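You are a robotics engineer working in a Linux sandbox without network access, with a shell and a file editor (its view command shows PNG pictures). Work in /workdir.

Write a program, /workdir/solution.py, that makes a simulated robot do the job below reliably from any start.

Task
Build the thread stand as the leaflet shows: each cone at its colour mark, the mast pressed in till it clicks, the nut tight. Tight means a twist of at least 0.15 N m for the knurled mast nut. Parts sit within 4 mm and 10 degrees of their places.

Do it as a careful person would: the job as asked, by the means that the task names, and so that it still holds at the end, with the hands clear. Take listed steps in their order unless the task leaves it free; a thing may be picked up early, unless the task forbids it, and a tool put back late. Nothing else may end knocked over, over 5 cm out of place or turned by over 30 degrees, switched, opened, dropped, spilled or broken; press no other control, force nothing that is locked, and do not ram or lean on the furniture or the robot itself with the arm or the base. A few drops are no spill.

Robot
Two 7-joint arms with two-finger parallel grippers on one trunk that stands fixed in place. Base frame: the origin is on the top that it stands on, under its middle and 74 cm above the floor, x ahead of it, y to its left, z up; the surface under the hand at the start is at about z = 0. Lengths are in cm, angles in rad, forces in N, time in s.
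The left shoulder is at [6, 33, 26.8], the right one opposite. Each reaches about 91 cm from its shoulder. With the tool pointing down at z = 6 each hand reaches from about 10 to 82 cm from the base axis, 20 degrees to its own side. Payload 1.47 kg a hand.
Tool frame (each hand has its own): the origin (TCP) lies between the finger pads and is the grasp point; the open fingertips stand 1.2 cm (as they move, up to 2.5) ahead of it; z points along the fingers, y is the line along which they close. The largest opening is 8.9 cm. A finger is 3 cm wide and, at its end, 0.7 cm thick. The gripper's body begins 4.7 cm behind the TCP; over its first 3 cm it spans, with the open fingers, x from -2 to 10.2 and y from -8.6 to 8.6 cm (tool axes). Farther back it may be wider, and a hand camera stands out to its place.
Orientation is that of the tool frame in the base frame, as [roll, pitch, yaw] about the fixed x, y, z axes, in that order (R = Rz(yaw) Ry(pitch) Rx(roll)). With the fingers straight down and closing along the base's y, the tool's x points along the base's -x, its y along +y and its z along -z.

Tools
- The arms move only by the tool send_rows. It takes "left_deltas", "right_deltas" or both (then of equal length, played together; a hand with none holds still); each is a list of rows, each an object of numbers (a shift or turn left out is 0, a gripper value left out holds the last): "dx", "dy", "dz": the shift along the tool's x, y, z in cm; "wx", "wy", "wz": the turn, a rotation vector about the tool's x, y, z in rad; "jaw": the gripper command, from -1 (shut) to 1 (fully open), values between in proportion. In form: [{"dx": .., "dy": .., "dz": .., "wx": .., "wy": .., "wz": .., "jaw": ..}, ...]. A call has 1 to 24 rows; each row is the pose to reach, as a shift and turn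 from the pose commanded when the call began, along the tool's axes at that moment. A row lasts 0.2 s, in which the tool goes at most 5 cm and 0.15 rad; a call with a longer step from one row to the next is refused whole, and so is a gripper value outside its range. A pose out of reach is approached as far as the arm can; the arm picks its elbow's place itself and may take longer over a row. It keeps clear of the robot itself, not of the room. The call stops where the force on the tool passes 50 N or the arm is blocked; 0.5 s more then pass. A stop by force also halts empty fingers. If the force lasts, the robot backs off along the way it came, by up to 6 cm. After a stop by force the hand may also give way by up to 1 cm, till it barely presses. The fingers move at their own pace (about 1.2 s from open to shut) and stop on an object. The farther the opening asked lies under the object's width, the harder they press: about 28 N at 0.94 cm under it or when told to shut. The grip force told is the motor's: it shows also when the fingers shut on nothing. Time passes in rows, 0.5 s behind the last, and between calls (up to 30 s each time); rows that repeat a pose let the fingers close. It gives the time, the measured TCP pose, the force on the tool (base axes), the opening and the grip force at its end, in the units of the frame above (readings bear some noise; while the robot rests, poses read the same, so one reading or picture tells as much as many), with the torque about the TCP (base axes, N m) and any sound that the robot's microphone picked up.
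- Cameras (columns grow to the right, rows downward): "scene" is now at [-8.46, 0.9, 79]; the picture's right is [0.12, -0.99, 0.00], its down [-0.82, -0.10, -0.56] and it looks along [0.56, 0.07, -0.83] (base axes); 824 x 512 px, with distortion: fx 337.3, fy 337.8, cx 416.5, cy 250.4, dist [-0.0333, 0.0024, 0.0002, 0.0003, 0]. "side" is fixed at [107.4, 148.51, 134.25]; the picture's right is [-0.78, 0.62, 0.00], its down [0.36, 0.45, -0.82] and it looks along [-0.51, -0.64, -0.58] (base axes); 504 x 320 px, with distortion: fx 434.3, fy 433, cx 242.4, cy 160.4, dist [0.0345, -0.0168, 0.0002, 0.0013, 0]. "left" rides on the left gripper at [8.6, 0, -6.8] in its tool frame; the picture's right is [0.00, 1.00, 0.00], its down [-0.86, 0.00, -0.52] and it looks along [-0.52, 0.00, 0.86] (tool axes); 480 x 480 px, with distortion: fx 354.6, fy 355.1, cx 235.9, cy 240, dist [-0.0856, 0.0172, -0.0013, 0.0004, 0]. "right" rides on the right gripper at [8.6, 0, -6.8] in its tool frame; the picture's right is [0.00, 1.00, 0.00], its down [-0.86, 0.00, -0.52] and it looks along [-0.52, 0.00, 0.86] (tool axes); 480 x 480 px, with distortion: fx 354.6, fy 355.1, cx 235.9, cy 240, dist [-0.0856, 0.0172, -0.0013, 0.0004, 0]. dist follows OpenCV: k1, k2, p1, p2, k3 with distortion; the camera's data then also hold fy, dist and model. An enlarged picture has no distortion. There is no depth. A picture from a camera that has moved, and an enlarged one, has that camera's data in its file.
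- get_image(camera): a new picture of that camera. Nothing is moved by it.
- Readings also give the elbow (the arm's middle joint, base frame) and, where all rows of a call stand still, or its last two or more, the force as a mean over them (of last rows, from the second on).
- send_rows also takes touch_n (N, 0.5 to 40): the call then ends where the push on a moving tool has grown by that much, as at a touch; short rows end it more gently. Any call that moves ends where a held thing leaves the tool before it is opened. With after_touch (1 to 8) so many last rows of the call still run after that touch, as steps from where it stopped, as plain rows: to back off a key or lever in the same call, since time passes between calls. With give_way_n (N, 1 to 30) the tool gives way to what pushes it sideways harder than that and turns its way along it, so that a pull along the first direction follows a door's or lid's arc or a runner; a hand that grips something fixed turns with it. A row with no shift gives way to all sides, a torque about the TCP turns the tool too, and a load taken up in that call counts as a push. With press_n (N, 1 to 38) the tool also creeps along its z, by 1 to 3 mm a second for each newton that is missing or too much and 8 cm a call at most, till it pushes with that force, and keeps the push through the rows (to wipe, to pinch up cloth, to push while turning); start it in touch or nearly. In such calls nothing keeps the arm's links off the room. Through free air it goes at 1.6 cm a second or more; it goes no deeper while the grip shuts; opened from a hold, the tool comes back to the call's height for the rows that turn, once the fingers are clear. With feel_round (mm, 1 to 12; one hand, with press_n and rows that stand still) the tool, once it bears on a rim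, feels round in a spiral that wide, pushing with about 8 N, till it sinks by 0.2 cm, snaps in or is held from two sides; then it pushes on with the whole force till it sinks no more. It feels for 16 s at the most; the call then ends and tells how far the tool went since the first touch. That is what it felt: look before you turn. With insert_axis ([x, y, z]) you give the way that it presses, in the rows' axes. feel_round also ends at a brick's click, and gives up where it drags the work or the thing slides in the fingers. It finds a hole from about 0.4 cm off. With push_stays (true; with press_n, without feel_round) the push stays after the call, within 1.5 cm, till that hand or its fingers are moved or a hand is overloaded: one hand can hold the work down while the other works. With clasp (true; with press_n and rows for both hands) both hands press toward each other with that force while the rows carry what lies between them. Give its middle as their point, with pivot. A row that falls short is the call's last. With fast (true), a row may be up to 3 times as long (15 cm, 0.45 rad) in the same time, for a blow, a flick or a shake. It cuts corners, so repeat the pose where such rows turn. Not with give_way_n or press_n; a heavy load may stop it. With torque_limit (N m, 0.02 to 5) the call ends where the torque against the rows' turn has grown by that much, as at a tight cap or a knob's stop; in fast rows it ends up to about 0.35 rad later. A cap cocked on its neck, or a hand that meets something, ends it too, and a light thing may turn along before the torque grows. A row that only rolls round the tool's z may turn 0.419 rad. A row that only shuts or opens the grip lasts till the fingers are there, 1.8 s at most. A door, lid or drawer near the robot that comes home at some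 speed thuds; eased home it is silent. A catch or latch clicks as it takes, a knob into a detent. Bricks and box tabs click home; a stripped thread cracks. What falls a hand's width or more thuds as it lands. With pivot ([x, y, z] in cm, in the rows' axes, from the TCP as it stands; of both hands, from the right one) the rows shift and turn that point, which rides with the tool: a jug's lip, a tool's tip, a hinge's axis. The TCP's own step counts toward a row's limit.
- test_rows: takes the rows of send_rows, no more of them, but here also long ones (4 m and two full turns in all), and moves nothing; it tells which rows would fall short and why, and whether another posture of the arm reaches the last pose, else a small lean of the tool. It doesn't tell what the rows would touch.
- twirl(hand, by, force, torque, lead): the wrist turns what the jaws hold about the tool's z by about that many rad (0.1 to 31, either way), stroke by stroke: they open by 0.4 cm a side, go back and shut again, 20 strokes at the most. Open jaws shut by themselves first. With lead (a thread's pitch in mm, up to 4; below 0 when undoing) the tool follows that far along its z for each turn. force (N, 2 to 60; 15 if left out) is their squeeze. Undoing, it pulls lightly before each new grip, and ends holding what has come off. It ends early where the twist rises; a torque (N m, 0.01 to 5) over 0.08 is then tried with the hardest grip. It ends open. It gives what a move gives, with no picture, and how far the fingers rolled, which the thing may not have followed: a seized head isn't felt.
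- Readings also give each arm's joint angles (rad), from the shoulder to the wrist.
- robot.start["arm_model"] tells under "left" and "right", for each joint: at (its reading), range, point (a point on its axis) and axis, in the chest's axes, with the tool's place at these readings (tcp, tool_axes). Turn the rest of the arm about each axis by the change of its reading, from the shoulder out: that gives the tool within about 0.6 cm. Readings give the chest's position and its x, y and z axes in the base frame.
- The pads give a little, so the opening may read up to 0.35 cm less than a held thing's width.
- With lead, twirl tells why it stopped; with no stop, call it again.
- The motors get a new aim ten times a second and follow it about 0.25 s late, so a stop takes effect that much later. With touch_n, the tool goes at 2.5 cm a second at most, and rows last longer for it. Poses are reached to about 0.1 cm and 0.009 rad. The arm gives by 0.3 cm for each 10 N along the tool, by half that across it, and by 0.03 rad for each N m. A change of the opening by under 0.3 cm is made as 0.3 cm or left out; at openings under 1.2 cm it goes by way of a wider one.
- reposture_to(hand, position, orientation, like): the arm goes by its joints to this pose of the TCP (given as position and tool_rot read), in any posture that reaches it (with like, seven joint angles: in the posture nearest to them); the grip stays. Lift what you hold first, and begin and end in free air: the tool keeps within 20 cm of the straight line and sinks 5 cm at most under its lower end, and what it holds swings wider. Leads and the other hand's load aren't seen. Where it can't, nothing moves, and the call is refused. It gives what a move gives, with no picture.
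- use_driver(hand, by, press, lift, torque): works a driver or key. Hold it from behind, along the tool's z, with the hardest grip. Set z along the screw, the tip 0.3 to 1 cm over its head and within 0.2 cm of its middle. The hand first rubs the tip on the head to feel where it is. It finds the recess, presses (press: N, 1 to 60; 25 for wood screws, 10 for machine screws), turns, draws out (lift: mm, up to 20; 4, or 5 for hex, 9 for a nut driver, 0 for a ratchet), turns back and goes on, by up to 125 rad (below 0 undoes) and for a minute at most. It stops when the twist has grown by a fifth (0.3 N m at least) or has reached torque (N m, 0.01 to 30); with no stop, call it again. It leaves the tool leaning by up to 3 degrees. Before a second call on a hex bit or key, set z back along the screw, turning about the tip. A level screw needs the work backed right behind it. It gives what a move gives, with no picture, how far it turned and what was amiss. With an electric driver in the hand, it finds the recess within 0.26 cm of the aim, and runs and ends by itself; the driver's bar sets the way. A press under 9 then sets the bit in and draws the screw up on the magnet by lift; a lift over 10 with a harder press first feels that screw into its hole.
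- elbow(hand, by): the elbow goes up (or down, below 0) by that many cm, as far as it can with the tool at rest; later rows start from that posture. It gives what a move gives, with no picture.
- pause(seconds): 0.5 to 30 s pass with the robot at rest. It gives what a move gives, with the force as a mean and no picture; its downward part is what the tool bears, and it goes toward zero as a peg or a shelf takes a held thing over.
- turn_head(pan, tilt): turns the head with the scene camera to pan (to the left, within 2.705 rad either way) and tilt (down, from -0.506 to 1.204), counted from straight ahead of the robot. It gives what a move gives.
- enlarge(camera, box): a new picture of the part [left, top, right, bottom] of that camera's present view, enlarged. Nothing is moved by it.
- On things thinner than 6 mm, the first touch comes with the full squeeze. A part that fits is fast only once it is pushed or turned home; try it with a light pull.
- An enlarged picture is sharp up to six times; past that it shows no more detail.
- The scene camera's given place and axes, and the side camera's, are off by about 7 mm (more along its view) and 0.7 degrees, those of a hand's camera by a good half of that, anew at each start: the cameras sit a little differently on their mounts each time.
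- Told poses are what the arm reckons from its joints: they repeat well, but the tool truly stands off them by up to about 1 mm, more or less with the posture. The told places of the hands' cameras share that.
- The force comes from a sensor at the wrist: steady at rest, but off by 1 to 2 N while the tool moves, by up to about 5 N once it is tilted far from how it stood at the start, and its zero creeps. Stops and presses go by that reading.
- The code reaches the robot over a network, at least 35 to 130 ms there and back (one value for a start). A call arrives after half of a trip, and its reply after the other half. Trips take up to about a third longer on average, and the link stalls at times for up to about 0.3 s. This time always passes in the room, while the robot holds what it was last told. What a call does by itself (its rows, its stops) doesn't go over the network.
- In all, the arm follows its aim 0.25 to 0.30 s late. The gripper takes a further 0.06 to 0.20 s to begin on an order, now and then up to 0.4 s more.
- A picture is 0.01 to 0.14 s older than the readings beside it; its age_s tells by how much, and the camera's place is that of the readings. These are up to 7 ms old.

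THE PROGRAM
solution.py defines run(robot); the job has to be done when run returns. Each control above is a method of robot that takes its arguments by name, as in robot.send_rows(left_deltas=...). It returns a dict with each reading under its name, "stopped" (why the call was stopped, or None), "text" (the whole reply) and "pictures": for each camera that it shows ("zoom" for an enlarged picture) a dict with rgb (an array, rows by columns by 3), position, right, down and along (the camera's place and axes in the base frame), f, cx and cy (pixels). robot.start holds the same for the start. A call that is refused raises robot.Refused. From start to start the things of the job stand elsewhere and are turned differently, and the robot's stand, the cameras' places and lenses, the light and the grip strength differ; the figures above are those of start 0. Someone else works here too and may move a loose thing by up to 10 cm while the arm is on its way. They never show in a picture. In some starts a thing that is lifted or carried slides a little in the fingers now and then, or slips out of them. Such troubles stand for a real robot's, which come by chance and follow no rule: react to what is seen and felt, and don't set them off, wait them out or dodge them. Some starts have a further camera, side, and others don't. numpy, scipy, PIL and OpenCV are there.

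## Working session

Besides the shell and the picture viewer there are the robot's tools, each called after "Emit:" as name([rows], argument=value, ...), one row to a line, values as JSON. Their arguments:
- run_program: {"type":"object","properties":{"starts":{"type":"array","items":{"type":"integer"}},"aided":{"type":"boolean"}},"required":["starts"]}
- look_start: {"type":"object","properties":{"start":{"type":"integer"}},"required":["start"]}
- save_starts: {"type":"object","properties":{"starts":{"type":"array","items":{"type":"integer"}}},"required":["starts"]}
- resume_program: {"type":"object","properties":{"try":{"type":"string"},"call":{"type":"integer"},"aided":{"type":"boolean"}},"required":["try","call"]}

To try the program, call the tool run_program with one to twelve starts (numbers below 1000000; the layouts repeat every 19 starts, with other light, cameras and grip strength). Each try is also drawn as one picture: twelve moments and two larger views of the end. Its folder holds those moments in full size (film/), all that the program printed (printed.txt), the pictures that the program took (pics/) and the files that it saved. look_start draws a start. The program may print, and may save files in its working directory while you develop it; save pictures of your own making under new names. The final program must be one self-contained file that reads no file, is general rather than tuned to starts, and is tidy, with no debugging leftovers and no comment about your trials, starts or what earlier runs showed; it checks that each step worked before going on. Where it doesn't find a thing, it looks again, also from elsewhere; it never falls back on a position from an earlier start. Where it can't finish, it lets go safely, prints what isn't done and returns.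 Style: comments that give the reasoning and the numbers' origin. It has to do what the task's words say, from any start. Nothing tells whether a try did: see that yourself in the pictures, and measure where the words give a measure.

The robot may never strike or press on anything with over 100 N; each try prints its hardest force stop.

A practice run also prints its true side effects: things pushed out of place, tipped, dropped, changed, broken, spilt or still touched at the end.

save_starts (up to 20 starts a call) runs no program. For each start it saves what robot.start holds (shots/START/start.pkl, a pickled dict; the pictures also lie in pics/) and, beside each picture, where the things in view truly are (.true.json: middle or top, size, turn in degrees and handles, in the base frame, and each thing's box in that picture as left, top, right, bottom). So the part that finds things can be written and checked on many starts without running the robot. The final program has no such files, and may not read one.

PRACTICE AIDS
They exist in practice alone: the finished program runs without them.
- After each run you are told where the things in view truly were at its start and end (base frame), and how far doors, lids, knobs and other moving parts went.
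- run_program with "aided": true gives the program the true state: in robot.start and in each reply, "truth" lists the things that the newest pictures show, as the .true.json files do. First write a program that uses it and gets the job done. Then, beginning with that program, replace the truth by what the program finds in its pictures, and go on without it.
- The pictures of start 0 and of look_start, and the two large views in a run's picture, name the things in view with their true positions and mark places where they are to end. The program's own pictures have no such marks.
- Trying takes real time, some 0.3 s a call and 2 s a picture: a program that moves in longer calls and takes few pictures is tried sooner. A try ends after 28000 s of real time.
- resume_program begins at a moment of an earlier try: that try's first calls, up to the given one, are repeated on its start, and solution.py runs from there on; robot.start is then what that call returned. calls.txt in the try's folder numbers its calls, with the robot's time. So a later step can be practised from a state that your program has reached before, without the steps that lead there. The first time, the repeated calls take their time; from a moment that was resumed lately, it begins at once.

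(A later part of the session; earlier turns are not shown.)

View /workdir/tmp/ov0.jpg

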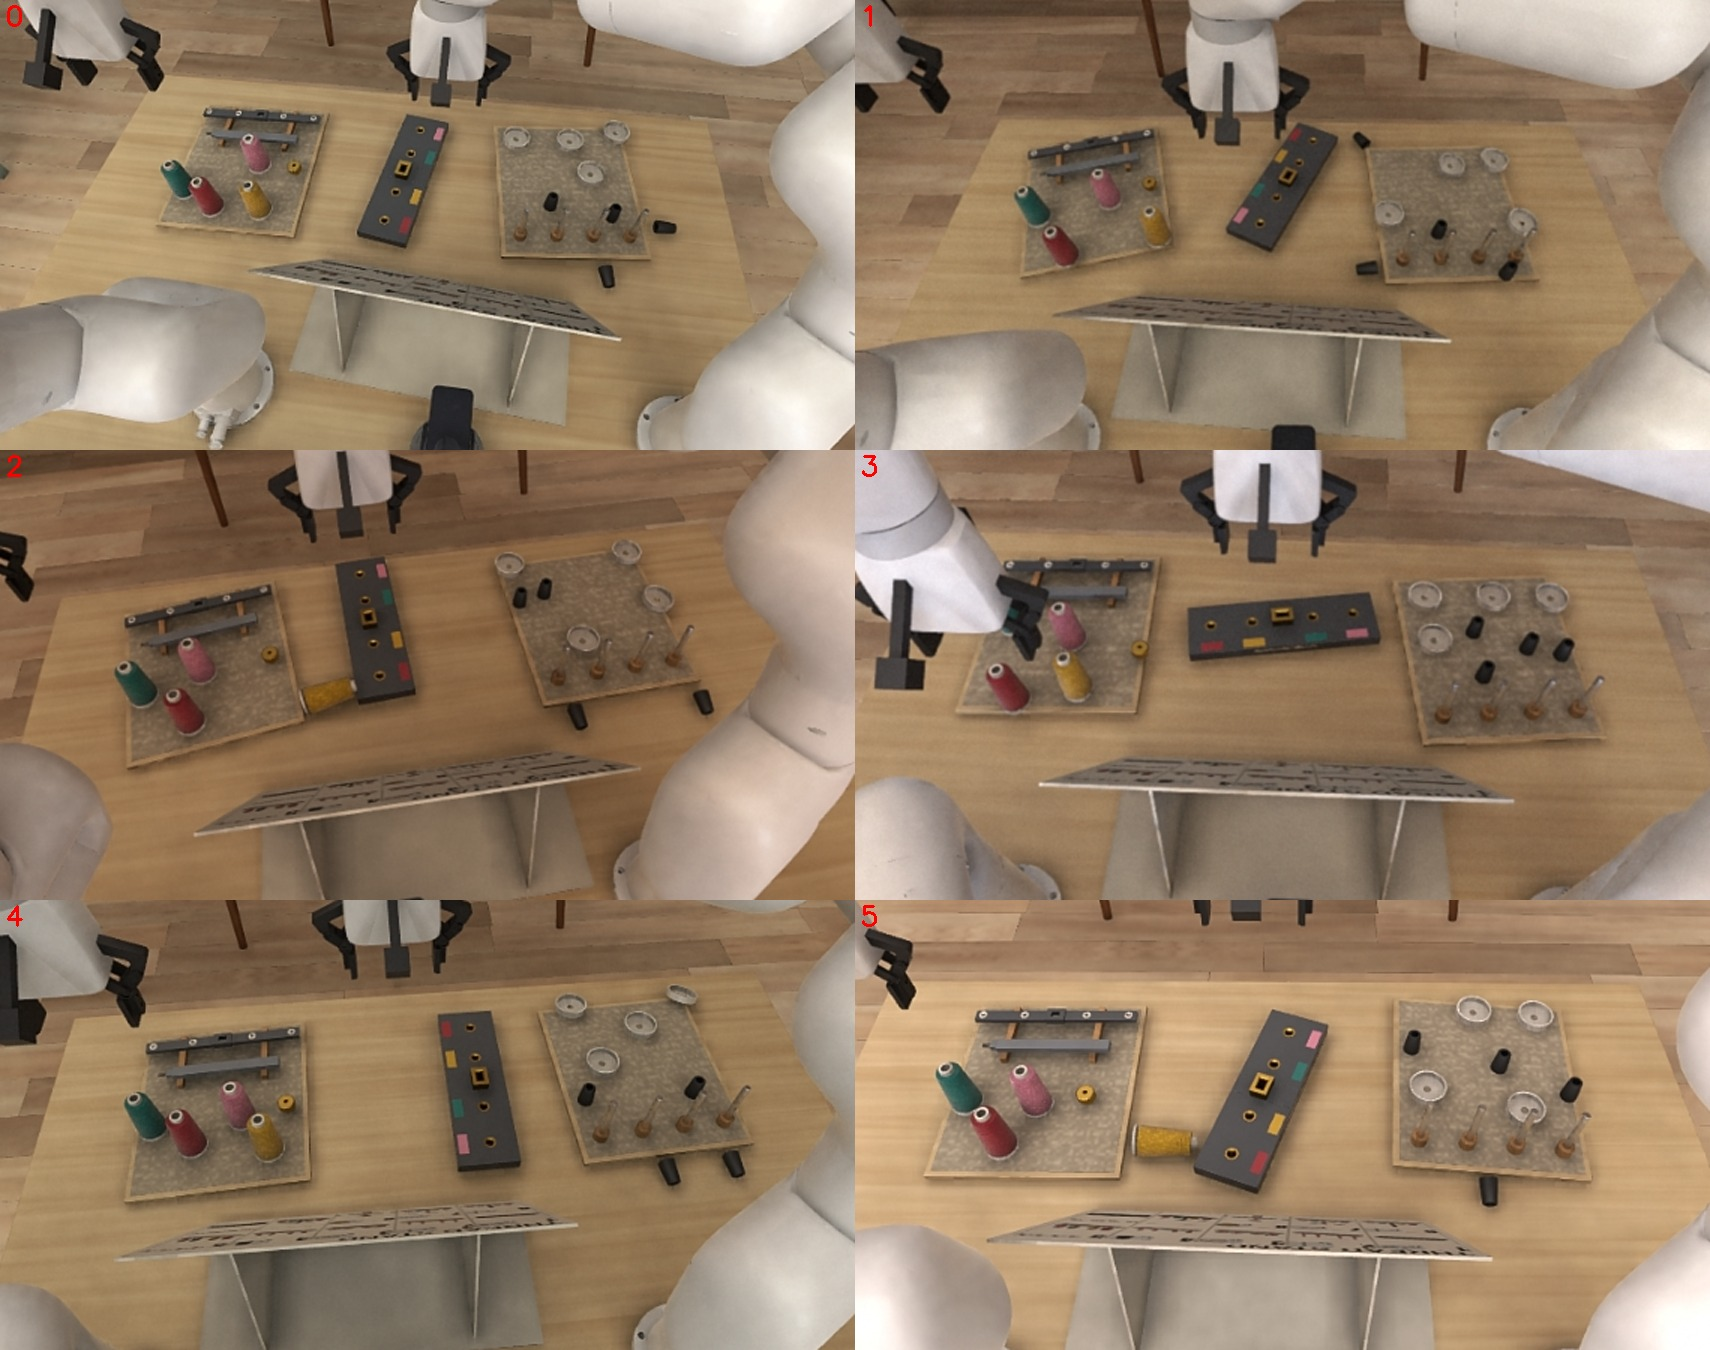

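View /workdir/tmp/ov1.jpg

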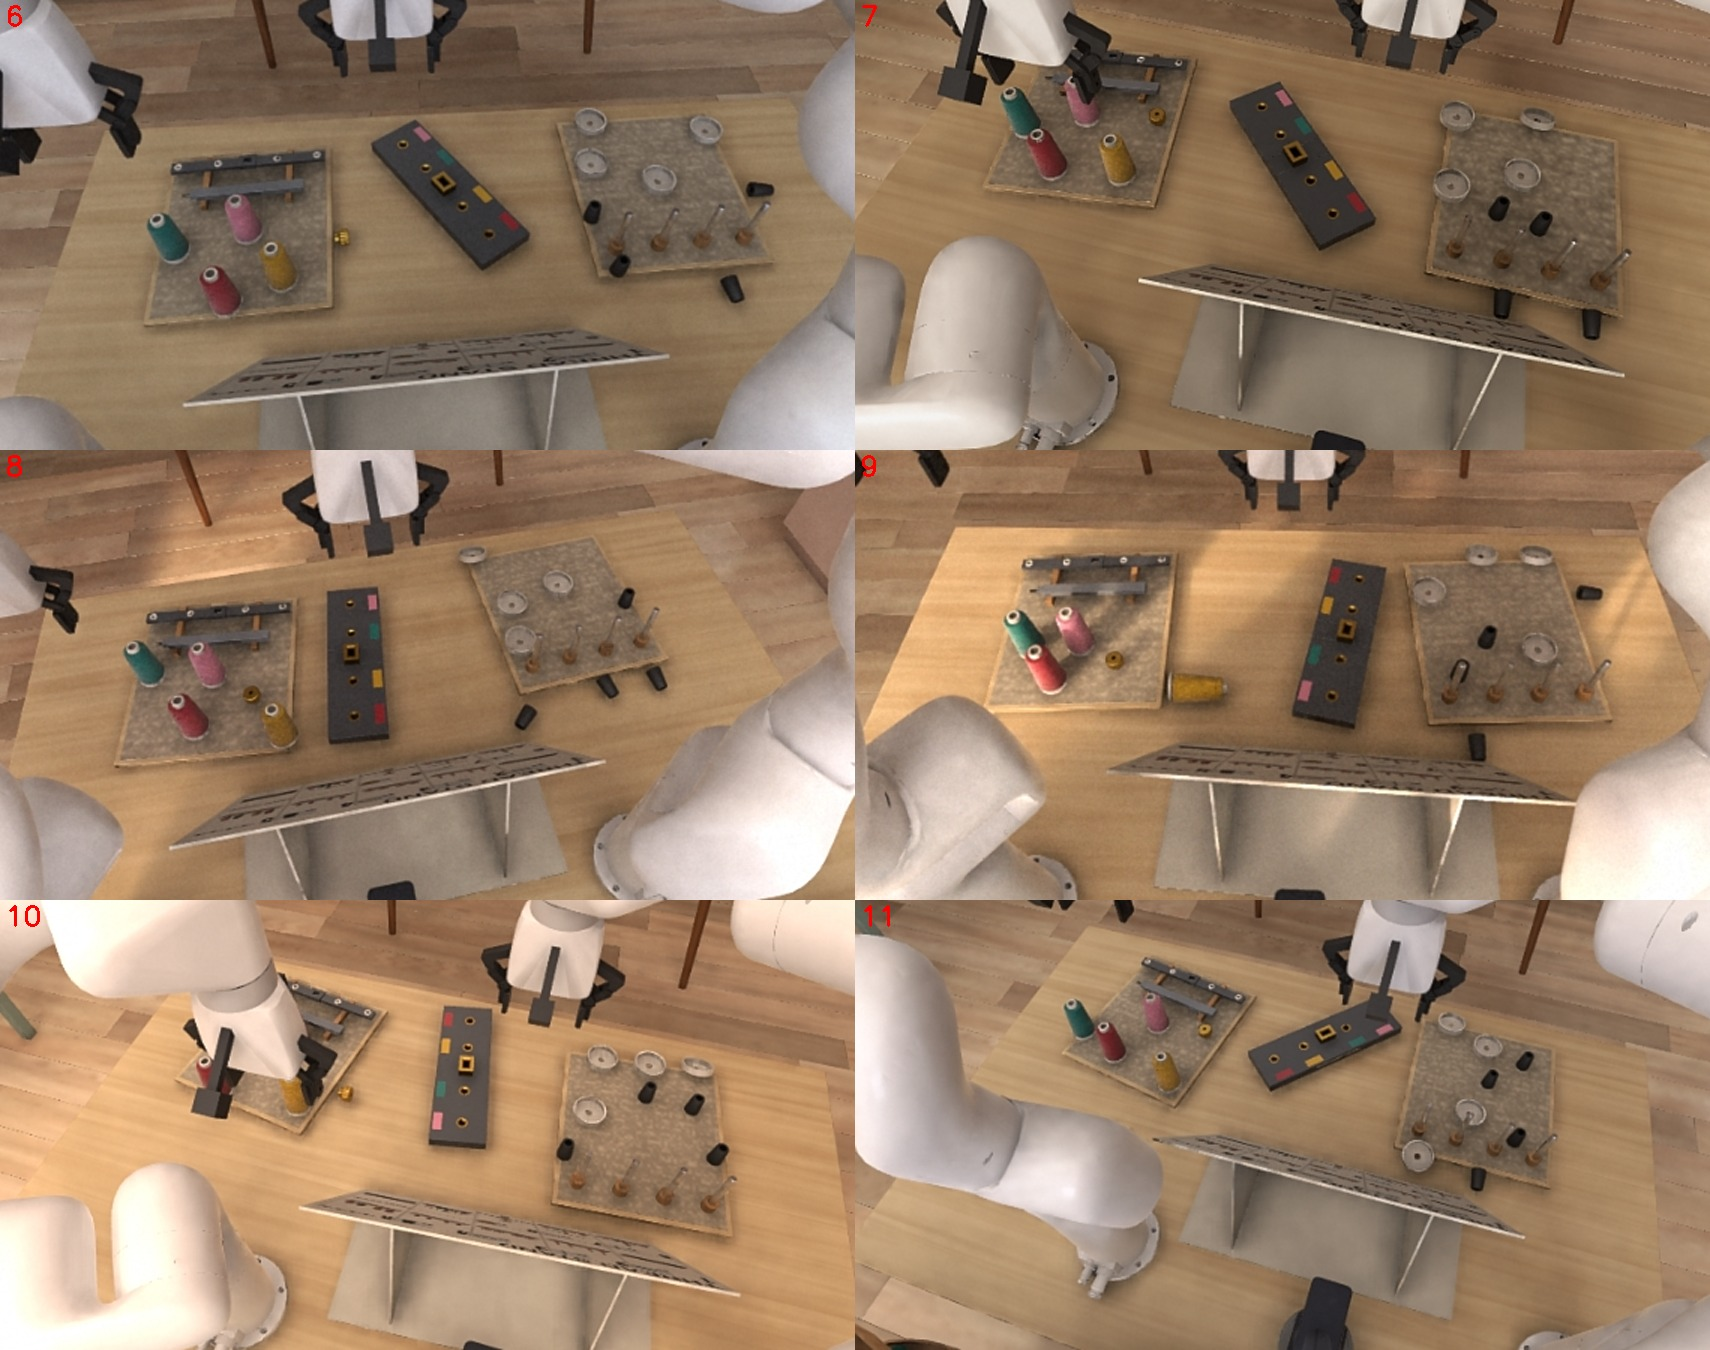

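View /workdir/tmp/ov2.jpg

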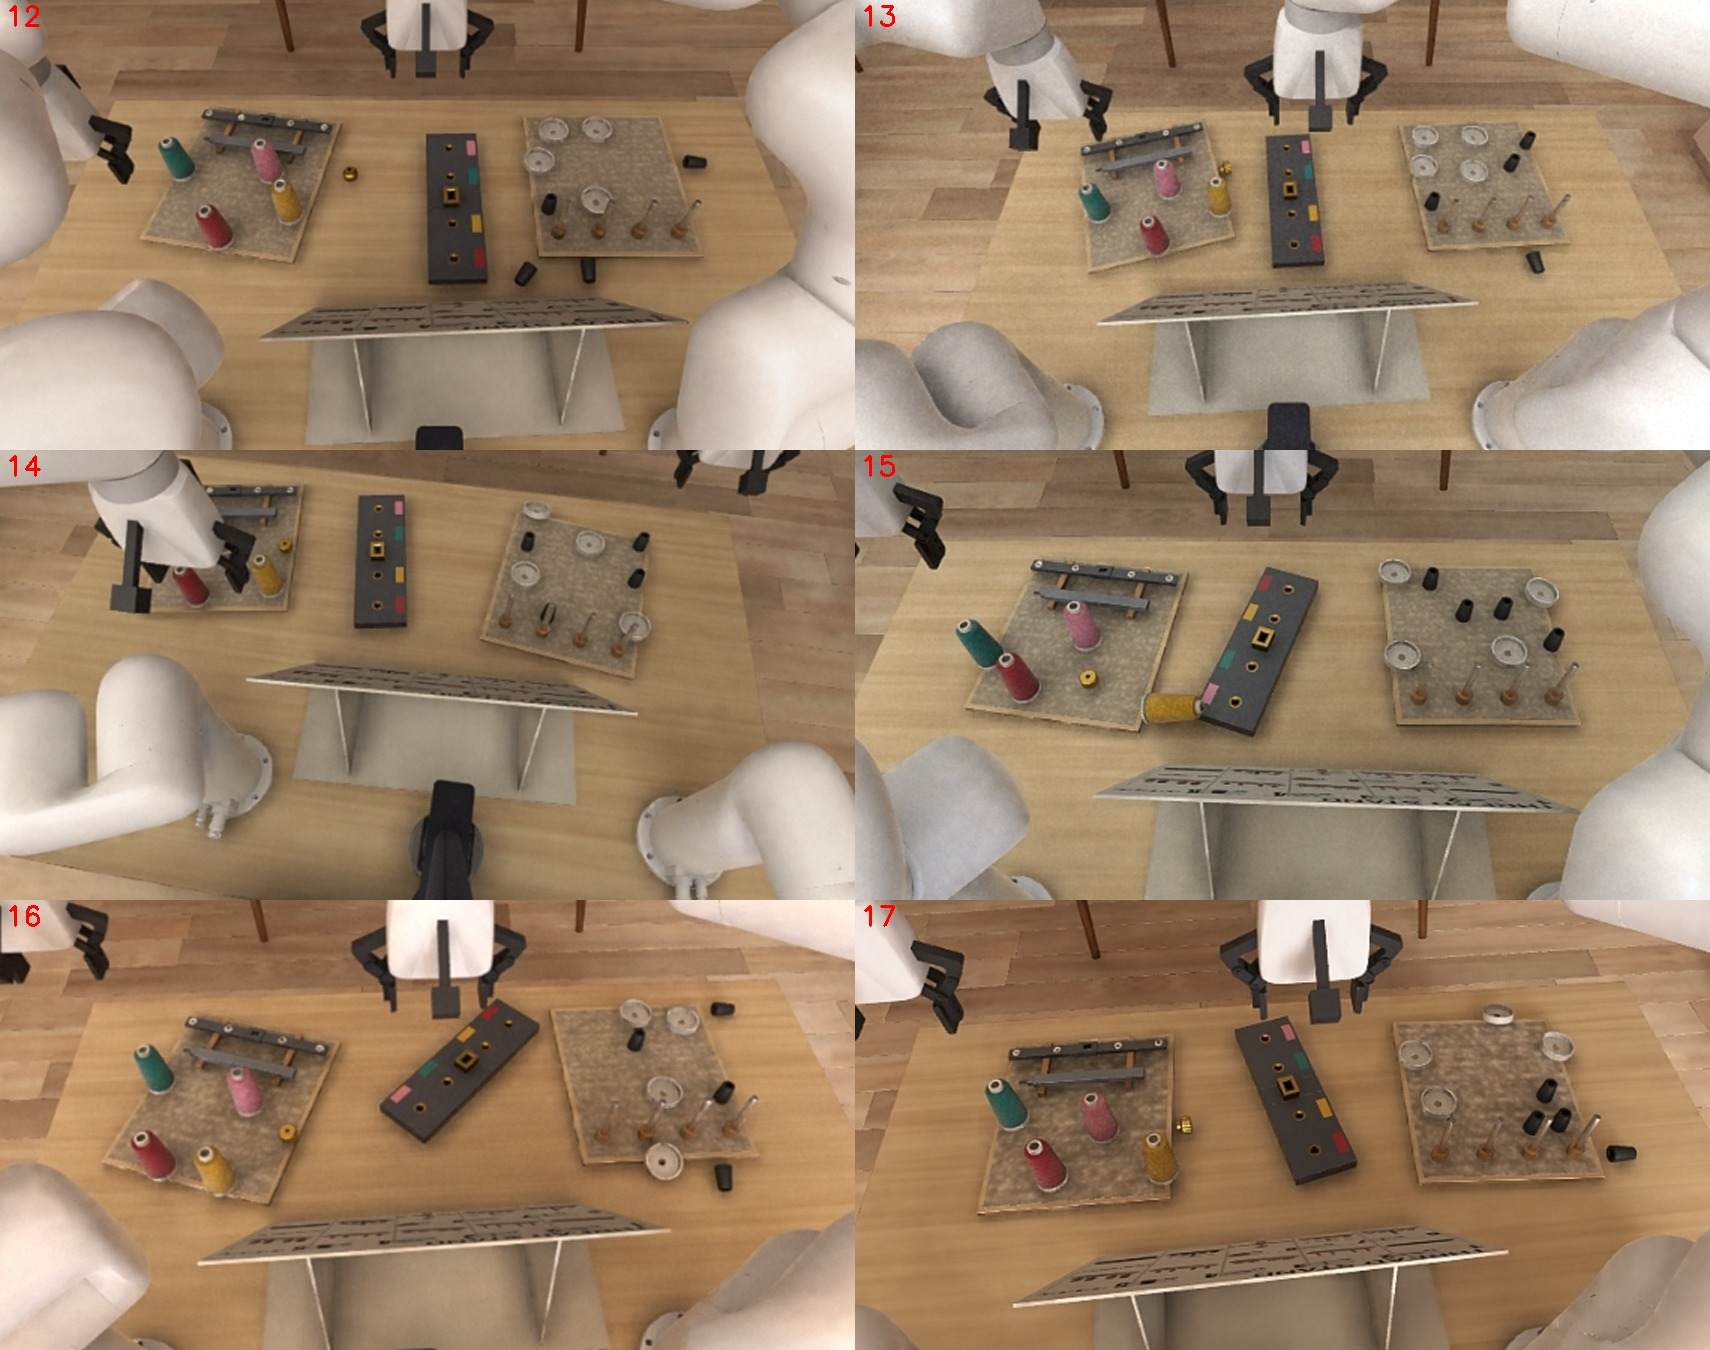

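```bash
cd /workdir; python3 -c "
import json,glob,pickle
for i in range(19):
    d=json.load(open(f'shots/{i}/pics/000_scene.true.json'))
    s=pickle.load(open(f'shots/{i}/start.pkl','rb'))
    print('==',i, s['left_position'],s['right_position'],s['chest position'],s['pictures']['scene']['position'],round(s['pictures']['scene']['f']),round(s['pictures']['left']['f']),list(s['pictures']))
    by={}
    for t in d['things']: by.setdefault(t['name'],[]).append(t)
    for n,ts in by.items():
        print('  ',n.replace('thread ','').replace(' cone','')[:12],' '.join(f\"{t['centre']}\".replace(' ','')+(f\"y{t['yaw']:.0f}\" if t['tilt'] or 'base' in n else '')+(f\"T{t['tilt']}\" if t['tilt'] else '') for t in ts))
"
```

```text
== 0 [35.56, 47.86, 33.66] [46.04, 5.28, 25.22] [-0.02, 0.01, 26.81] [-8.46  0.9  79.  ] 337 355 ['scene', 'right', 'left', 'side']
   stand base [47.2,12.7,1.8]y-9
   spool pin [38.5,-28.2,5.7] [37.8,-21.9,5.7] [37.2,-15.5,5.7] [36.5,-9.1,5.7]
   white saucer [62.5,-27.7,1.8] [58.5,-7.8,1.8] [51.4,-22.1,1.8] [59.2,-18.4,1.8]
   black holder [43.5,-14.5,2.9] [41.5,-35.0,1.1]y-178T95 [42.4,-25.4,2.9] [30.5,-24.0,1.1]y-57T95
   red [35.7,46.9,5.3]
   yellow [36.1,37.9,5.3]
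   teal [38.7,53.4,5.3]
== 1 [38.67, 49.49, 34.67] [38.47, 7.36, 30.78] [0.01, 0.01, 26.82] [-8.12  0.2  79.33] 343 355 ['scene', 'right', 'left', 'side']
   stand base [52.7,1.9,1.8]y154
   spool pin [36.8,-37.4,5.7] [36.5,-31.0,5.7] [36.2,-24.6,5.7] [36.0,-18.2,5.7]
   white saucer [58.3,-38.5,1.8] [56.8,-29.7,1.8] [43.9,-40.4,1.7]y-71T7 [45.2,-16.7,1.8]
   black holder [34.5,-12.1,1.1]y10T95 [63.8,-13.1,1.1]y-82T95 [41.5,-25.0,2.9] [33.6,-35.1,2.9]
   red [35.5,38.9,5.3]
   yellow [39.7,23.8,5.3]
   teal [43.5,46.2,5.3]
== 2 [45.56, 45.05, 26.94] [46.28, 0.09, 30.27] [0.01, 0.0, 26.79] [-8.27 -1.27 79.28] 399 355 ['scene', 'right', 'left', 'side']
   stand base [53.8,-0.8,1.8]y3
   spool pin [38.6,-47.4,5.7] [38.5,-41.0,5.7] [38.3,-34.6,5.7] [38.1,-28.2,5.7]
   white saucer [62.8,-48.3,1.8] [51.2,-49.8,1.8]y-3T7 [63.0,-26.4,1.8] [44.7,-34.3,1.8]
   black holder [55.6,-30.8,2.9] [54.4,-26.1,2.9] [30.7,-49.4,1.1]y90T95 [31.3,-29.5,1.1]y-85T95
   red [39.2,27.8,5.3]
   yellow [40.4,6.9,2.6]y-176T84
   teal [45.2,35.4,5.3]
== 3 [24.74, 30.32, 30.87] [39.04, 3.49, 31.02] [-0.01, -0.01, 26.78] [-8.35  0.33 79.07] 420 355 ['scene', 'right', 'left', 'side']
   stand base [50.1,2.6,1.8]y-81
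   spool pin [36.4,-39.7,5.7] [35.9,-33.3,5.7] [35.4,-26.9,5.7] [34.9,-20.5,5.7]
   white saucer [57.1,-40.2,1.8] [56.9,-30.7,1.8] [56.4,-19.9,1.8] [47.9,-20.6,1.8]
   black holder [41.7,-27.2,2.9] [47.1,-34.6,2.9] [49.8,-26.8,2.9] [46.2,-39.6,2.9]
   red [35.0,40.1,5.3]
   yellow [37.3,31.5,5.3]
   teal [48.4,44.2,5.3]
== 4 [35.89, 29.26, 35.42] [46.22, -1.67, 29.77] [0.0, 0.01, 26.8] [-8.32 -0.76 79.15] 421 355 ['scene', 'right', 'left', 'side']
   stand base [48.2,-13.2,1.8]y-180
   spool pin [37.8,-49.3,5.7] [37.5,-42.9,5.7] [37.3,-36.5,5.7] [37.0,-30.1,5.7]
   white saucer [63.8,-51.4,1.6]y9T24 [57.4,-41.9,1.8] [62.8,-31.4,1.7]y-61T7 [50.3,-33.7,1.8]
   black holder [43.5,-46.4,2.9] [30.3,-38.7,1.1]y-82T95 [30.7,-48.4,1.1]y-110T95 [43.7,-29.5,2.9]
   red [41.0,29.4,5.3]
   yellow [39.3,18.2,5.3]
   teal [44.5,35.6,5.3]
== 5 [43.88, 46.68, 24.78] [46.2, 2.67, 34.68] [-0.01, -0.01, 26.8] [-8.350e+00  3.000e-02  7.906e+01] 453 355 ['scene', 'right', 'left', 'side']
   stand base [46.9,2.3,1.8]y-20
   spool pin [37.7,-37.6,5.7] [38.3,-31.3,5.7] [38.8,-24.9,5.7] [39.4,-18.5,5.7]
   white saucer [61.1,-38.4,1.8] [62.0,-29.2,1.8] [44.1,-33.7,1.8] [47.6,-20.5,1.8]
   black holder [31.8,-26.8,1.1]y-118T95 [55.1,-19.1,2.9] [46.8,-40.4,2.9] [51.7,-31.4,2.9]
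   red [38.0,37.3,5.3]
   yellow [38.6,15.4,1.8]y-20T94
   teal [45.0,43.9,5.3]
== 6 [33.52, 31.94, 35.39] [46.23, 2.55, 32.75] [-0.0, -0.01, 26.82] [-8.18 -0.36 79.26] 417 355 ['scene', 'right', 'left', 'side']
   stand base [52.1,-4.7,1.8]y33
   spool pin [39.9,-47.6,5.7] [39.7,-41.2,5.7] [39.5,-34.8,5.7] [39.4,-28.4,5.7]
   white saucer [61.3,-48.8,1.8] [51.2,-37.9,1.8] [64.3,-29.9,1.8] [55.3,-28.1,1.8]
   black holder [45.1,-26.1,2.9] [35.8,-28.0,2.9]y98T7 [48.9,-53.9,1.1]y-179T95 [31.9,-43.5,1.1]y-77T95
   red [34.0,27.0,5.3]
   yellow [37.4,19.5,5.3]
   teal [43.0,35.7,5.3]
== 7 [28.39, 36.58, 31.21] [46.29, 2.58, 26.81] [-0.0, 0.0, 26.81] [-8.9   1.9  78.73] 425 355 ['scene', 'right', 'left', 'side']
   stand base [46.5,14.5,1.8]y43
   spool pin [37.2,-29.1,5.7] [37.2,-22.7,5.7] [37.1,-16.3,5.7] [37.1,-9.9,5.7]
   white saucer [63.7,-19.8,1.5]y144T22 [51.9,-17.9,1.8] [60.7,-7.4,1.8] [47.4,-8.1,1.8]
   black holder [31.1,-28.4,1.1]y-65T95 [44.6,-15.1,2.9] [31.0,-17.0,1.1]y-86T95 [43.7,-20.9,2.9]
   red [35.4,48.9,5.3]
   yellow [37.2,38.7,5.3]
   teal [41.5,56.4,5.3]
== 8 [41.94, 38.3, 24.72] [38.92, -4.58, 33.92] [0.01, 0.0, 26.79] [-8.41 -1.46 79.15] 386 355 ['scene', 'right', 'left', 'side']
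   stand base [45.4,0.1,1.8]y-5
   spool pin [39.0,-46.8,5.7] [38.6,-40.4,5.7] [38.3,-34.0,5.7] [37.9,-27.6,5.7]
   white saucer [53.8,-37.2,1.8] [43.1,-27.1,1.8] [64.1,-24.1,1.6]y-140T24 [50.9,-27.9,1.8]
   black holder [29.4,-23.9,1.1]y-135T95 [47.5,-47.5,2.9] [31.8,-46.8,1.1]y109T95 [32.1,-38.5,1.1]y-94T95
   red [37.7,25.5,5.3]
   yellow [33.6,12.5,5.3]
   teal [48.8,32.8,5.3]
== 9 [43.42, 44.99, 35.38] [51.61, 2.07, 24.69] [0.0, -0.0, 26.8] [-8.43  0.32 78.97] 411 355 ['scene', 'right', 'left', 'side']
   stand base [46.4,-5.6,1.8]y168
   spool pin [37.1,-39.7,5.7] [36.8,-33.4,5.7] [36.5,-27.0,5.7] [36.2,-20.6,5.7]
   white saucer [63.5,-38.0,1.6]y59T23 [63.5,-28.9,1.4]y-36T20 [44.5,-34.7,1.8] [55.1,-19.3,1.8]
   black holder [28.6,-23.7,1.1]y-94T95 [56.0,-45.4,1.1]y-9T95 [39.8,-22.3,2.9] [45.8,-27.1,2.9]
   red [37.3,37.0,5.3]
   yellow [36.4,15.3,1.9]y-178T94
   teal [43.2,41.7,5.3]
== 10 [24.78, 30.31, 26.71] [46.21, 2.56, 25.13] [-0.0, -0.0, 26.8] [-8.56  2.18 79.17] 381 355 ['scene', 'right', 'left', 'side']
   stand base [51.5,13.6,1.8]y-170
   spool pin [36.8,-27.1,5.7] [36.4,-20.8,5.7] [36.0,-14.4,5.7] [35.5,-8.0,5.7]
   white saucer [63.0,-25.2,1.6]y-138T25 [61.1,-17.1,1.8] [60.3,-9.0,1.8] [48.6,-8.2,1.8]
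   black holder [54.3,-17.0,2.9] [53.9,-24.5,2.9] [40.0,-5.5,2.9] [45.3,-28.1,2.9]
   red [36.3,51.8,5.3]
   yellow [37.3,37.9,5.3]
   teal [47.4,54.6,5.3]
== 11 [43.54, 46.99, 31.06] [39.06, 3.04, 29.51] [0.01, 0.0, 26.8] [-8.95  2.25 78.79] 347 355 ['scene', 'right', 'left', 'side']
   stand base [52.3,12.3,1.8]y-44
   spool pin [38.2,-27.0,5.7] [38.2,-20.6,5.7] [38.2,-14.2,5.7] [38.2,-7.8,5.7]
   white saucer [44.0,-15.8,1.8] [59.7,-17.3,1.8] [33.3,-8.5,1.4]y-92T19 [63.5,-10.0,1.8]y-77T7
   black holder [51.7,-18.4,2.9] [57.8,-24.3,2.9] [32.2,-18.8,1.1]y94T95 [41.0,-23.8,2.9]
   red [37.5,49.4,5.3]
   yellow [34.5,37.0,5.3]
   teal [40.6,57.7,5.3]
== 12 [33.05, 43.33, 25.16] [51.8, 1.79, 24.91] [0.01, 0.01, 26.78] [-8.29  0.19 79.12] 380 355 ['scene', 'right', 'left', 'side']
   stand base [44.9,-2.4,1.8]y2
   spool pin [39.1,-38.0,5.7] [39.1,-31.6,5.7] [39.1,-25.2,5.7] [39.0,-18.8,5.7]
   white saucer [60.2,-20.4,1.8] [60.6,-28.3,1.8] [44.9,-25.8,1.8] [53.2,-17.2,1.8]
   black holder [53.8,-44.8,1.1]y170T95 [31.8,-13.0,1.1]y-120T95 [32.5,-22.9,1.1]y92T95 [43.7,-17.8,2.9]
   red [37.7,34.9,5.3]
   yellow [42.5,24.4,5.3]
   teal [51.1,44.5,5.3]
== 13 [41.88, 32.0, 24.95] [38.96, -3.44, 31.15] [-0.01, -0.01, 26.8] [-8.32e+00 -1.00e-02  7.91e+01] 337 355 ['scene', 'right', 'left', 'side']
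   stand base [46.5,-1.2,1.8]y3
   spool pin [39.7,-47.4,5.7] [39.5,-41.0,5.7] [39.2,-34.6,5.7] [38.9,-28.2,5.7]
   white saucer [51.4,-36.4,1.8] [60.4,-38.5,1.8] [60.4,-28.4,1.8] [52.7,-26.8,1.8]
   black holder [52.8,-44.0,2.9] [44.0,-26.9,2.9] [58.5,-48.8,2.9] [32.0,-43.2,1.1]y98T95
   red [35.9,22.6,5.3]
   yellow [43.8,12.1,5.3]
   teal [42.7,34.2,5.3]
== 14 [22.09, 32.28, 29.54] [54.9, -33.01, 21.55] [-0.02, -0.01, 26.8] [-9.18  1.02 78.28] 350 355 ['scene', 'right', 'left', 'side']
   stand base [48.4,18.2,1.8]y10
   spool pin [34.8,-24.3,5.7] [35.8,-18.0,5.7] [36.7,-11.7,5.7] [37.7,-5.3,5.7]
   white saucer [40.0,-27.1,1.8] [56.8,-19.7,1.8] [63.8,-9.6,1.5]y110T22 [47.8,-8.1,1.8]
   black holder [49.4,-27.7,2.9] [39.8,-12.4,2.9] [54.7,-8.2,2.9] [57.9,-29.0,2.9]
   red [35.2,48.3,5.3]
   yellow [38.9,36.0,5.3]
   teal [46.8,55.3,5.3]
== 15 [37.81, 42.93, 30.29] [49.01, 3.31, 26.04] [-0.01, 0.02, 26.8] [-8.260e+00  7.000e-02  7.916e+01] 418 355 ['scene', 'right', 'left', 'side']
   stand base [46.8,4.4,1.8]y161
   spool pin [37.5,-37.6,5.7] [37.5,-31.2,5.7] [37.5,-24.8,5.7] [37.5,-18.4,5.7]
   white saucer [57.0,-40.4,1.8]y-178T7 [45.3,-32.7,1.8] [60.9,-17.1,1.8] [44.4,-16.7,1.8]
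   black holder [52.4,-27.1,2.9] [47.0,-39.7,2.9] [58.9,-22.7,2.9] [52.9,-33.2,2.9]
   red [38.3,38.0,5.3]
   yellow [34.6,15.7,3.2]y-116T74
   teal [43.9,45.0,5.3]y-74T7
== 16 [49.57, 41.33, 26.7] [38.93, -4.1, 30.58] [-0.0, -0.01, 26.81] [-8.31 -0.43 79.12] 415 355 ['scene', 'right', 'left', 'side']
   stand base [51.7,-9.4,1.8]y136
   spool pin [37.5,-47.6,5.7] [37.5,-41.2,5.7] [37.5,-34.8,5.7] [37.5,-28.4,5.7]
   white saucer [59.0,-46.5,1.8] [60.9,-39.0,1.8] [33.0,-36.3,1.5]y96T22 [44.7,-39.5,1.8]
   black holder [54.4,-37.4,2.9] [62.0,-54.9,1.1]y-22T95 [30.1,-44.5,1.1]y84T95 [43.6,-48.3,2.9]
   red [35.6,34.7,5.3]
   yellow [32.9,25.9,5.3]
   teal [50.6,37.6,5.3]
== 17 [37.94, 32.8, 33.5] [38.45, -7.48, 31.96] [0.01, -0.01, 26.8] [-8.16 -0.68 79.33] 434 355 ['scene', 'right', 'left', 'side']
   stand base [49.5,-6.8,1.8]y14
   spool pin [35.4,-45.5,5.7] [35.8,-39.1,5.7] [36.2,-32.7,5.7] [36.6,-26.3,5.7]
   white saucer [54.5,-49.5,1.8]y89T7 [62.6,-42.2,1.4]y-66T19 [54.6,-26.6,1.8] [45.3,-28.2,1.8]
   black holder [45.4,-44.5,2.9] [40.0,-40.8,2.9] [34.8,-52.5,1.1]y-159T95 [40.1,-44.8,2.9]
   red [38.0,27.3,5.3]
   yellow [37.7,12.1,5.3]
   teal [48.5,34.1,5.3]
== 18 [39.67, 23.89, 29.96] [37.39, -11.58, 32.11] [0.01, 0.0, 26.8] [-8.4  -1.19 79.11] 432 355 ['scene', 'right', 'left', 'side']
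   stand base [52.5,-16.8,1.8]y89
   spool pin [37.5,-57.6,5.7] [37.5,-51.2,5.7] [37.5,-44.8,5.7] [37.5,-38.4,5.7]
   white saucer [50.3,-55.6,1.8] [62.5,-47.2,1.8] [58.4,-37.2,1.8] [45.2,-41.8,1.8]
   black holder [45.0,-47.4,2.9] [46.8,-32.2,1.1]y-161T95 [57.1,-56.8,2.9] [30.1,-44.8,1.1]y93T95
   red [36.9,18.8,5.3]
   yellow [36.3,5.6,5.3]
   teal [40.0,26.5,5.3]
```

```bash
cd /workdir; cat > dev/lib0.py <<'EOF'
import numpy as np, cv2, pickle
from scipy.spatial.transform import Rotation as Rot

def rpy2R(r): return Rot.from_euler('xyz', r).as_matrix()
def R2rpy(R): return Rot.from_matrix(R).as_euler('xyz')
def Rz(a): return Rot.from_rotvec([0,0,a]).as_matrix()
def Ry(a): return Rot.from_rotvec([0,a,0]).as_matrix()
def Rx(a): return Rot.from_rotvec([a,0,0]).as_matrix()
DOWN=np.diag([-1.,1,-1])

class Bot:
    def __init__(s, robot):
        s.r=robot; s.last=robot.start
    def pose(s,h):
        return np.array(s.last[h+'_position'],float), rpy2R(s.last[h+'_tool_rot'])
    def call(s,name,**k):
        out=getattr(s.r,name)(**k)
        if 'left_position' in out: s.last=out
        return out
    def move(s,h,p=None,R=None,jaw=None,step=4.0,rstep=0.14,hold=1,**k):
        p0,R0=s.pose(h)
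        p=p0 if p is None else np.array(p,float); R=R0 if R is None else R
        while True:
            p0,R0=s.pose(h)
            d=R0.T@(p-p0); w=Rot.from_matrix(R0.T@R).as_rotvec()
            n=max(1,int(np.ceil(max(np.linalg.norm(d)/step,np.linalg.norm(w)/rstep))))
            m=min(n,24-hold)
            rows=[]
            for i in list(range(1,m+1))+[m]*hold:
                t=i/n
                row=dict(zip(('dx','dy','dz','wx','wy','wz'),[float(v) for v in np.r_[d*t,w*t]]))
                if jaw is not None: row['jaw']=jaw
                rows.append(row)
            out=s.call('send_rows',**{h+'_deltas':rows},**k)
            if m==n or out['stopped']: return out
EOF
cat dev/lib0.py > solution.py; cat >> solution.py <<'EOF'

def run(robot):
    b=Bot(robot)
    print([m for m in dir(robot) if not m.startswith('_')])
    print(robot.start.get('truth'))
    o=b.move('right',[52,-5,32])
    print(o['text']); print(list(o.keys()), list(o['pictures']))
    o=b.move('right',R=Rz(-1.5)@DOWN); print(o['text'])
    o=b.move('right',R=Rz(-3.1)@DOWN); print(o['text'])
    o=b.call('get_image',camera='right'); print(o['text']); print(list(o.keys()))
    R=Ry(0.6)@Rz(-3.1)@DOWN
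    o=b.move('right',[55,0,24],R=R); print(o['text'])
    o=b.call('get_image',camera='right')
    o=b.call('enlarge',camera='right',box=[0,0,480,300]); print(o['text'])
    print({k:(v.shape if k=='rgb' else v) for k,v in o['pictures']['zoom'].items()})
    o=b.call('enlarge',camera='right',box=[0,0,240,240])
    o=b.call('enlarge',camera='right',box=[240,0,480,240])
    o=b.call('enlarge',camera='scene',box=[230,180,360,290]); print(o['text'])
    print({k:(v.shape if k=='rgb' else v) for k,v in o['pictures']['zoom'].items()})
    o=b.call('enlarge',camera='scene',box=[450,190,590,320])
    o=b.call('enlarge',camera='left',box=[100,190,320,320])
    print({k:(v.shape if k=='rgb' else v) for k,v in o['pictures']['zoom'].items()})
EOF
```

```text
(no output)
```

Emit:
run_program(starts=[0], aided=true)

```text
start 0: the program ran to its end; ended at 10 s after 12 calls; force stops 0; side effects: none; picture: runs/002_start0/film.png
truly, at the start (base frame, cm): thread stand base middle [47.2, 12.7, 1.8], turned -9.0 degrees; spool pin middle [38.5, -28.2, 5.7], turned 96.0 degrees; white cone saucer middle [62.5, -27.7, 1.8], turned 79.0 degrees; black cone holder middle [43.5, -14.5, 2.9], turned 65.0 degrees; red thread cone middle [35.7, 46.9, 5.3], turned 92.0 degrees; spool pin middle [37.8, -21.9, 5.7], turned 96.0 degrees; white cone saucer middle [58.5, -7.8, 1.8], turned 28.0 degrees; black cone holder middle [41.5, -35.0, 1.1], turned -178.0 degrees; yellow thread cone middle [36.1, 37.9, 5.3], turned 153.0 degrees; spool pin middle [37.2, -15.5, 5.7], turned 96.0 degrees; white cone saucer middle [51.4, -22.1, 1.8], turned 84.0 degrees; black cone holder middle [42.4, -25.4, 2.9], turned 68.0 degrees; teal thread cone middle [38.7, 53.4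, 5.3], turned -105.0 degrees; spool pin middle [36.5, -9.1, 5.7], turned 96.0 degrees; white cone saucer middle [59.2, -18.4, 1.8], turned 33.0 degrees; black cone holder middle [30.5, -24.0, 1.1], turned -57.0 degrees
truly, at the end (base frame, cm): thread stand base middle [47.2, 12.7, 1.8], turned -9.0 degrees; spool pin middle [38.5, -28.2, 5.7], turned 96.0 degrees; white cone saucer middle [62.5, -27.7, 1.8], turned 79.0 degrees; black cone holder middle [43.5, -14.5, 2.9], turned 65.0 degrees; red thread cone middle [35.7, 46.9, 5.3], turned 92.0 degrees; spool pin middle [37.8, -21.9, 5.7], turned 96.0 degrees; white cone saucer middle [58.5, -7.8, 1.8], turned 28.0 degrees; black cone holder middle [41.5, -35.0, 1.1], turned -178.0 degrees; yellow thread cone middle [36.1, 37.9, 5.3], turned 153.0 degrees; spool pin middle [37.2, -15.5, 5.7], turned 96.0 degrees; white cone saucer middle [51.4, -22.1, 1.8], turned 84.0 degrees; black cone holder middle [42.4, -25.4, 2.9], turned 68.0 degrees; teal thread cone middle [38.7, 53.4, 5.3], turned -105.0 degrees; spool pin middle [36.5, -9.1, 5.7], turned 96.0 degrees; white cone saucer middle [59.2, -18.4, 1.8], turned 33.0 degrees; black cone holder middle [30.5, -24.0, 1.1], turned -57.0 degrees
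, 0.0, 0.0]
left_gripper_width: 8.88
left_grip_force: 0.1
left_joint angles: [0.03, -0.546, -0.367, 2.196, -0.188, 1.466, 2.875]
left_elbow: [-5.0, 35.19, 54.39]
right_position: [52.03, -4.96, 31.93]
right_tool_rot: [-3.138, 0.0, 0.04]
right_wrist_force: [-0.1, 0.1, 0.0]
right_torque: [-0.01, -0.03, 0.0]
right_gripper_width: 8.88
right_grip_force: 0.0
right_joint angles: [0.686, 0.211, -0.162, 1.52, 0.038, 1.412, 0.48]
right_elbow: [15.2, -26.5, 54.41]
right joints allow a turn about the tool's z of: [2.618, -3.491]
chest position: [-0.02, 0.01, 26.81]
chest axes: [[1.0, 0.0, 0.0], [0.0, 1.0, 0.0], [0.0, 0.0, 1.0]]
head pan, tilt: [0.119, 0.972]
taken
['stopped', 'text', 'taken', 'truth', 'pictures']
time_s: 9.8
left_position: [35.57, 47.85, 33.65]
left_tool_rot: [-3.142, 0.0, -3.14]
left_wrist_force: [0.0, 0.0, 0.0]
left_torque: [0.0, -0.01, 0.0]
left_gripper_width: 8.88
left_grip_force: 0.1
left_joint angles: [0.03, -0.546, -0.367, 2.196, -0.188, 1.464, 2.875]
left_elbow: [-5.0, 35.19, 54.39]
right_position: [54.25, -1.22, 25.83]
right_tool_rot: [-3.128, 0.459, 0.045]
right_wrist_force: [0.0, -0.4, -0.6]
right_torque: [0.07, 0.05, -0.02]
right_gripper_width: 8.88
right_grip_force: 0.1
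right_joint angles: [0.51, 1.007, -0.129, 0.414, 0.337, 2.131, 0.497]
right_elbow: [30.39, -20.1, 38.0]
right hand out of reach, approached as far as the arm can: row 4 (row 4: the arm is stretched; short by 0.4 cm and 0.017 rad)
right joints allow a turn about the tool's z of: [2.618, -3.665]
chest position: [-0.02, 0.01, 26.81]
chest axes: [[1.0, 0.0, 0.0], [0.0, 1.0, 0.0], [0.0, 0.0, 1.0]]
head pan, tilt: [0.119, 0.972]
0.93 times; it has an f, cx and cy of its own
{'position': array([65.  , -0.85, 28.13]), 'right': array([ 0.0374, -0.9992, -0.0136]), 'down': array([-0.5375, -0.0316,  0.8428]), 'along': array([-0.8425, -0.0243, -0.5381]), 'f': 330.0, 'cx': 235.9, 'cy': 247.0, 'age_s': 0.031, 'rgb': (480, 480, 3)}
4.60 times; it has an f, cx and cy of its own
{'position': array([-8.46,  0.9 , 79.  ]), 'right': array([ 0.1191, -0.9929,  0.    ]), 'down': array([-0.8203, -0.0984, -0.5634]), 'along': array([ 0.5594,  0.0671, -0.8262]), 'f': 1551.3, 'cx': 976.1, 'cy': 327.3, 'age_s': 0.033, 'rgb': (511, 824, 3)}
{'position': array([26.85, 47.9 , 40.42]), 'right': array([-2.e-04,  1.e+00,  2.e-04]), 'down': array([8.563e-01, 1.000e-04, 5.164e-01]), 'along': array([ 5.164e-01,  2.000e-04, -8.564e-01]), 'f': 762.3, 'cx': 297.4, 'cy': 206.7, 'age_s': 0.053, 'rgb': (480, 480, 3)}
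```

```bash
cd /workdir/runs/002_start0; ls -R . | head -60; cat calls.txt | cut -c1-250; head -c 1500 printed.txt; grep -n "^\['stopped" printed.txt
```

```text
.:
calls.txt
film
film.png
pics
printed.txt
solution.py

./film:
00_0s.png
01_0s.png
02_0s.png
03_8s.png
04_8s.png
05_8s.png
06_8s.png
07_8s.png
08_8s.png
09_10s.png
10_10s.png
11_10s.png

./pics:
000_left.json
000_left.png
000_right.json
000_right.png
000_scene.json
000_scene.png
000_side.json
000_side.png
005_right.json
005_right.png
007_right.json
007_right.png
008_zoom.json
008_zoom.png
009_zoom.json
009_zoom.png
010_zoom.json
010_zoom.png
011_zoom.json
011_zoom.png
012_zoom.json
012_zoom.png
013_zoom.json
013_zoom.png
1 1.6 s send_rows
2 4.7 s send_rows
3 7.9 s send_rows
4 8.0 s get_image
5 9.8 s send_rows
6 9.8 s get_image
7 9.9 s enlarge
8 10.0 s enlarge
9 10.1 s enlarge
10 10.2 s enlarge
11 10.3 s enlarge
12 10.4 s enlarge
['Refused', 'start']
[{'name': 'thread stand base', 'centre': [47.2, 12.7, 1.8], 'size': [29.0, 9.0, 3.5], 'yaw': -9.0, 'tilt': 0, 'foot_top_z': [0.0, 3.5]}, {'name': 'spool pin', 'centre': [38.5, -28.2, 5.7], 'size': [1.0, 1.0, 9.0], 'yaw': 96.0, 'tilt': 0, 'foot_top_z': [1.2, 10.2]}, {'name': 'white cone saucer', 'centre': [62.5, -27.7, 1.8], 'size': [5.2, 5.2, 1.2], 'yaw': 79.0, 'tilt': 0, 'foot_top_z': [1.2, 2.4]}, {'name': 'black cone holder', 'centre': [43.5, -14.5, 2.9], 'size': [2.4, 2.4, 3.4], 'yaw': 65.0, 'tilt': 0, 'foot_top_z': [1.2, 4.6]}, {'name': 'red thread cone', 'centre': [35.7, 46.9, 5.3], 'size': [4.3, 4.3, 8.2], 'yaw': 92.0, 'tilt': 0, 'foot_top_z': [1.2, 9.4]}, {'name': 'spool pin', 'centre': [37.8, -21.9, 5.7], 'size': [1.0, 1.0, 9.0], 'yaw': 96.0, 'tilt': 0, 'foot_top_z': [1.2, 10.2]}, {'name': 'white cone saucer', 'centre': [58.5, -7.8, 1.8], 'size': [5.2, 5.2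, 1.2], 'yaw': 28.0, 'tilt': 0, 'foot_top_z': [1.2, 2.4]}, {'name': 'black cone holder', 'centre': [41.5, -35.0, 1.1], 'size': [2.4, 2.4, 3.4], 'yaw': -178.0, 'tilt': 95, 'foot_top_z': [-0.5, 2.6]}, {'name': 'yellow thread cone', 'centre': [36.1, 37.9, 5.3], 'size': [4.3, 4.3, 8.2], 'yaw': 153.0, 'tilt': 0, 'foot_top_z': [1.2, 9.4]}, {'name': 'spool pin', 'centre': [37.2, -15.5, 5.7], 'size': [1.0, 1.0, 9.0], 'yaw': 96.0, 'tilt': 0, 'foot_top_z': [1.2, 10.2]}, {'name': 'white cone saucer', 'centre': [51.4, -22.1, 1.8], 'size': [5.2, 5.2, 1.2], 'yaw': 84.0, 'tilt': 0, 'foot_top_z': [1.2, 2.4]}, {'24:['stopped', 'text', 'time_s', 'left_position', 'left_tool_rot', 'left_wrist_force', 'left_torque', 'left_gripper_width', 'left_grip_force', 'left_joint angles', 'left_elbow', 'right_position', 'right_tool_rot', 'right_wrist_force', 'right_torque', 'right_gripper_width', 'right_grip_force', 'right_joint angles', 'right_elbow', "right joints allow a turn about the tool's z of", 'chest position', 'chest axes', 'head pan, tilt', 'truth', 'pictures'] []
68:['stopped', 'text', 'taken', 'truth', 'pictures']
```

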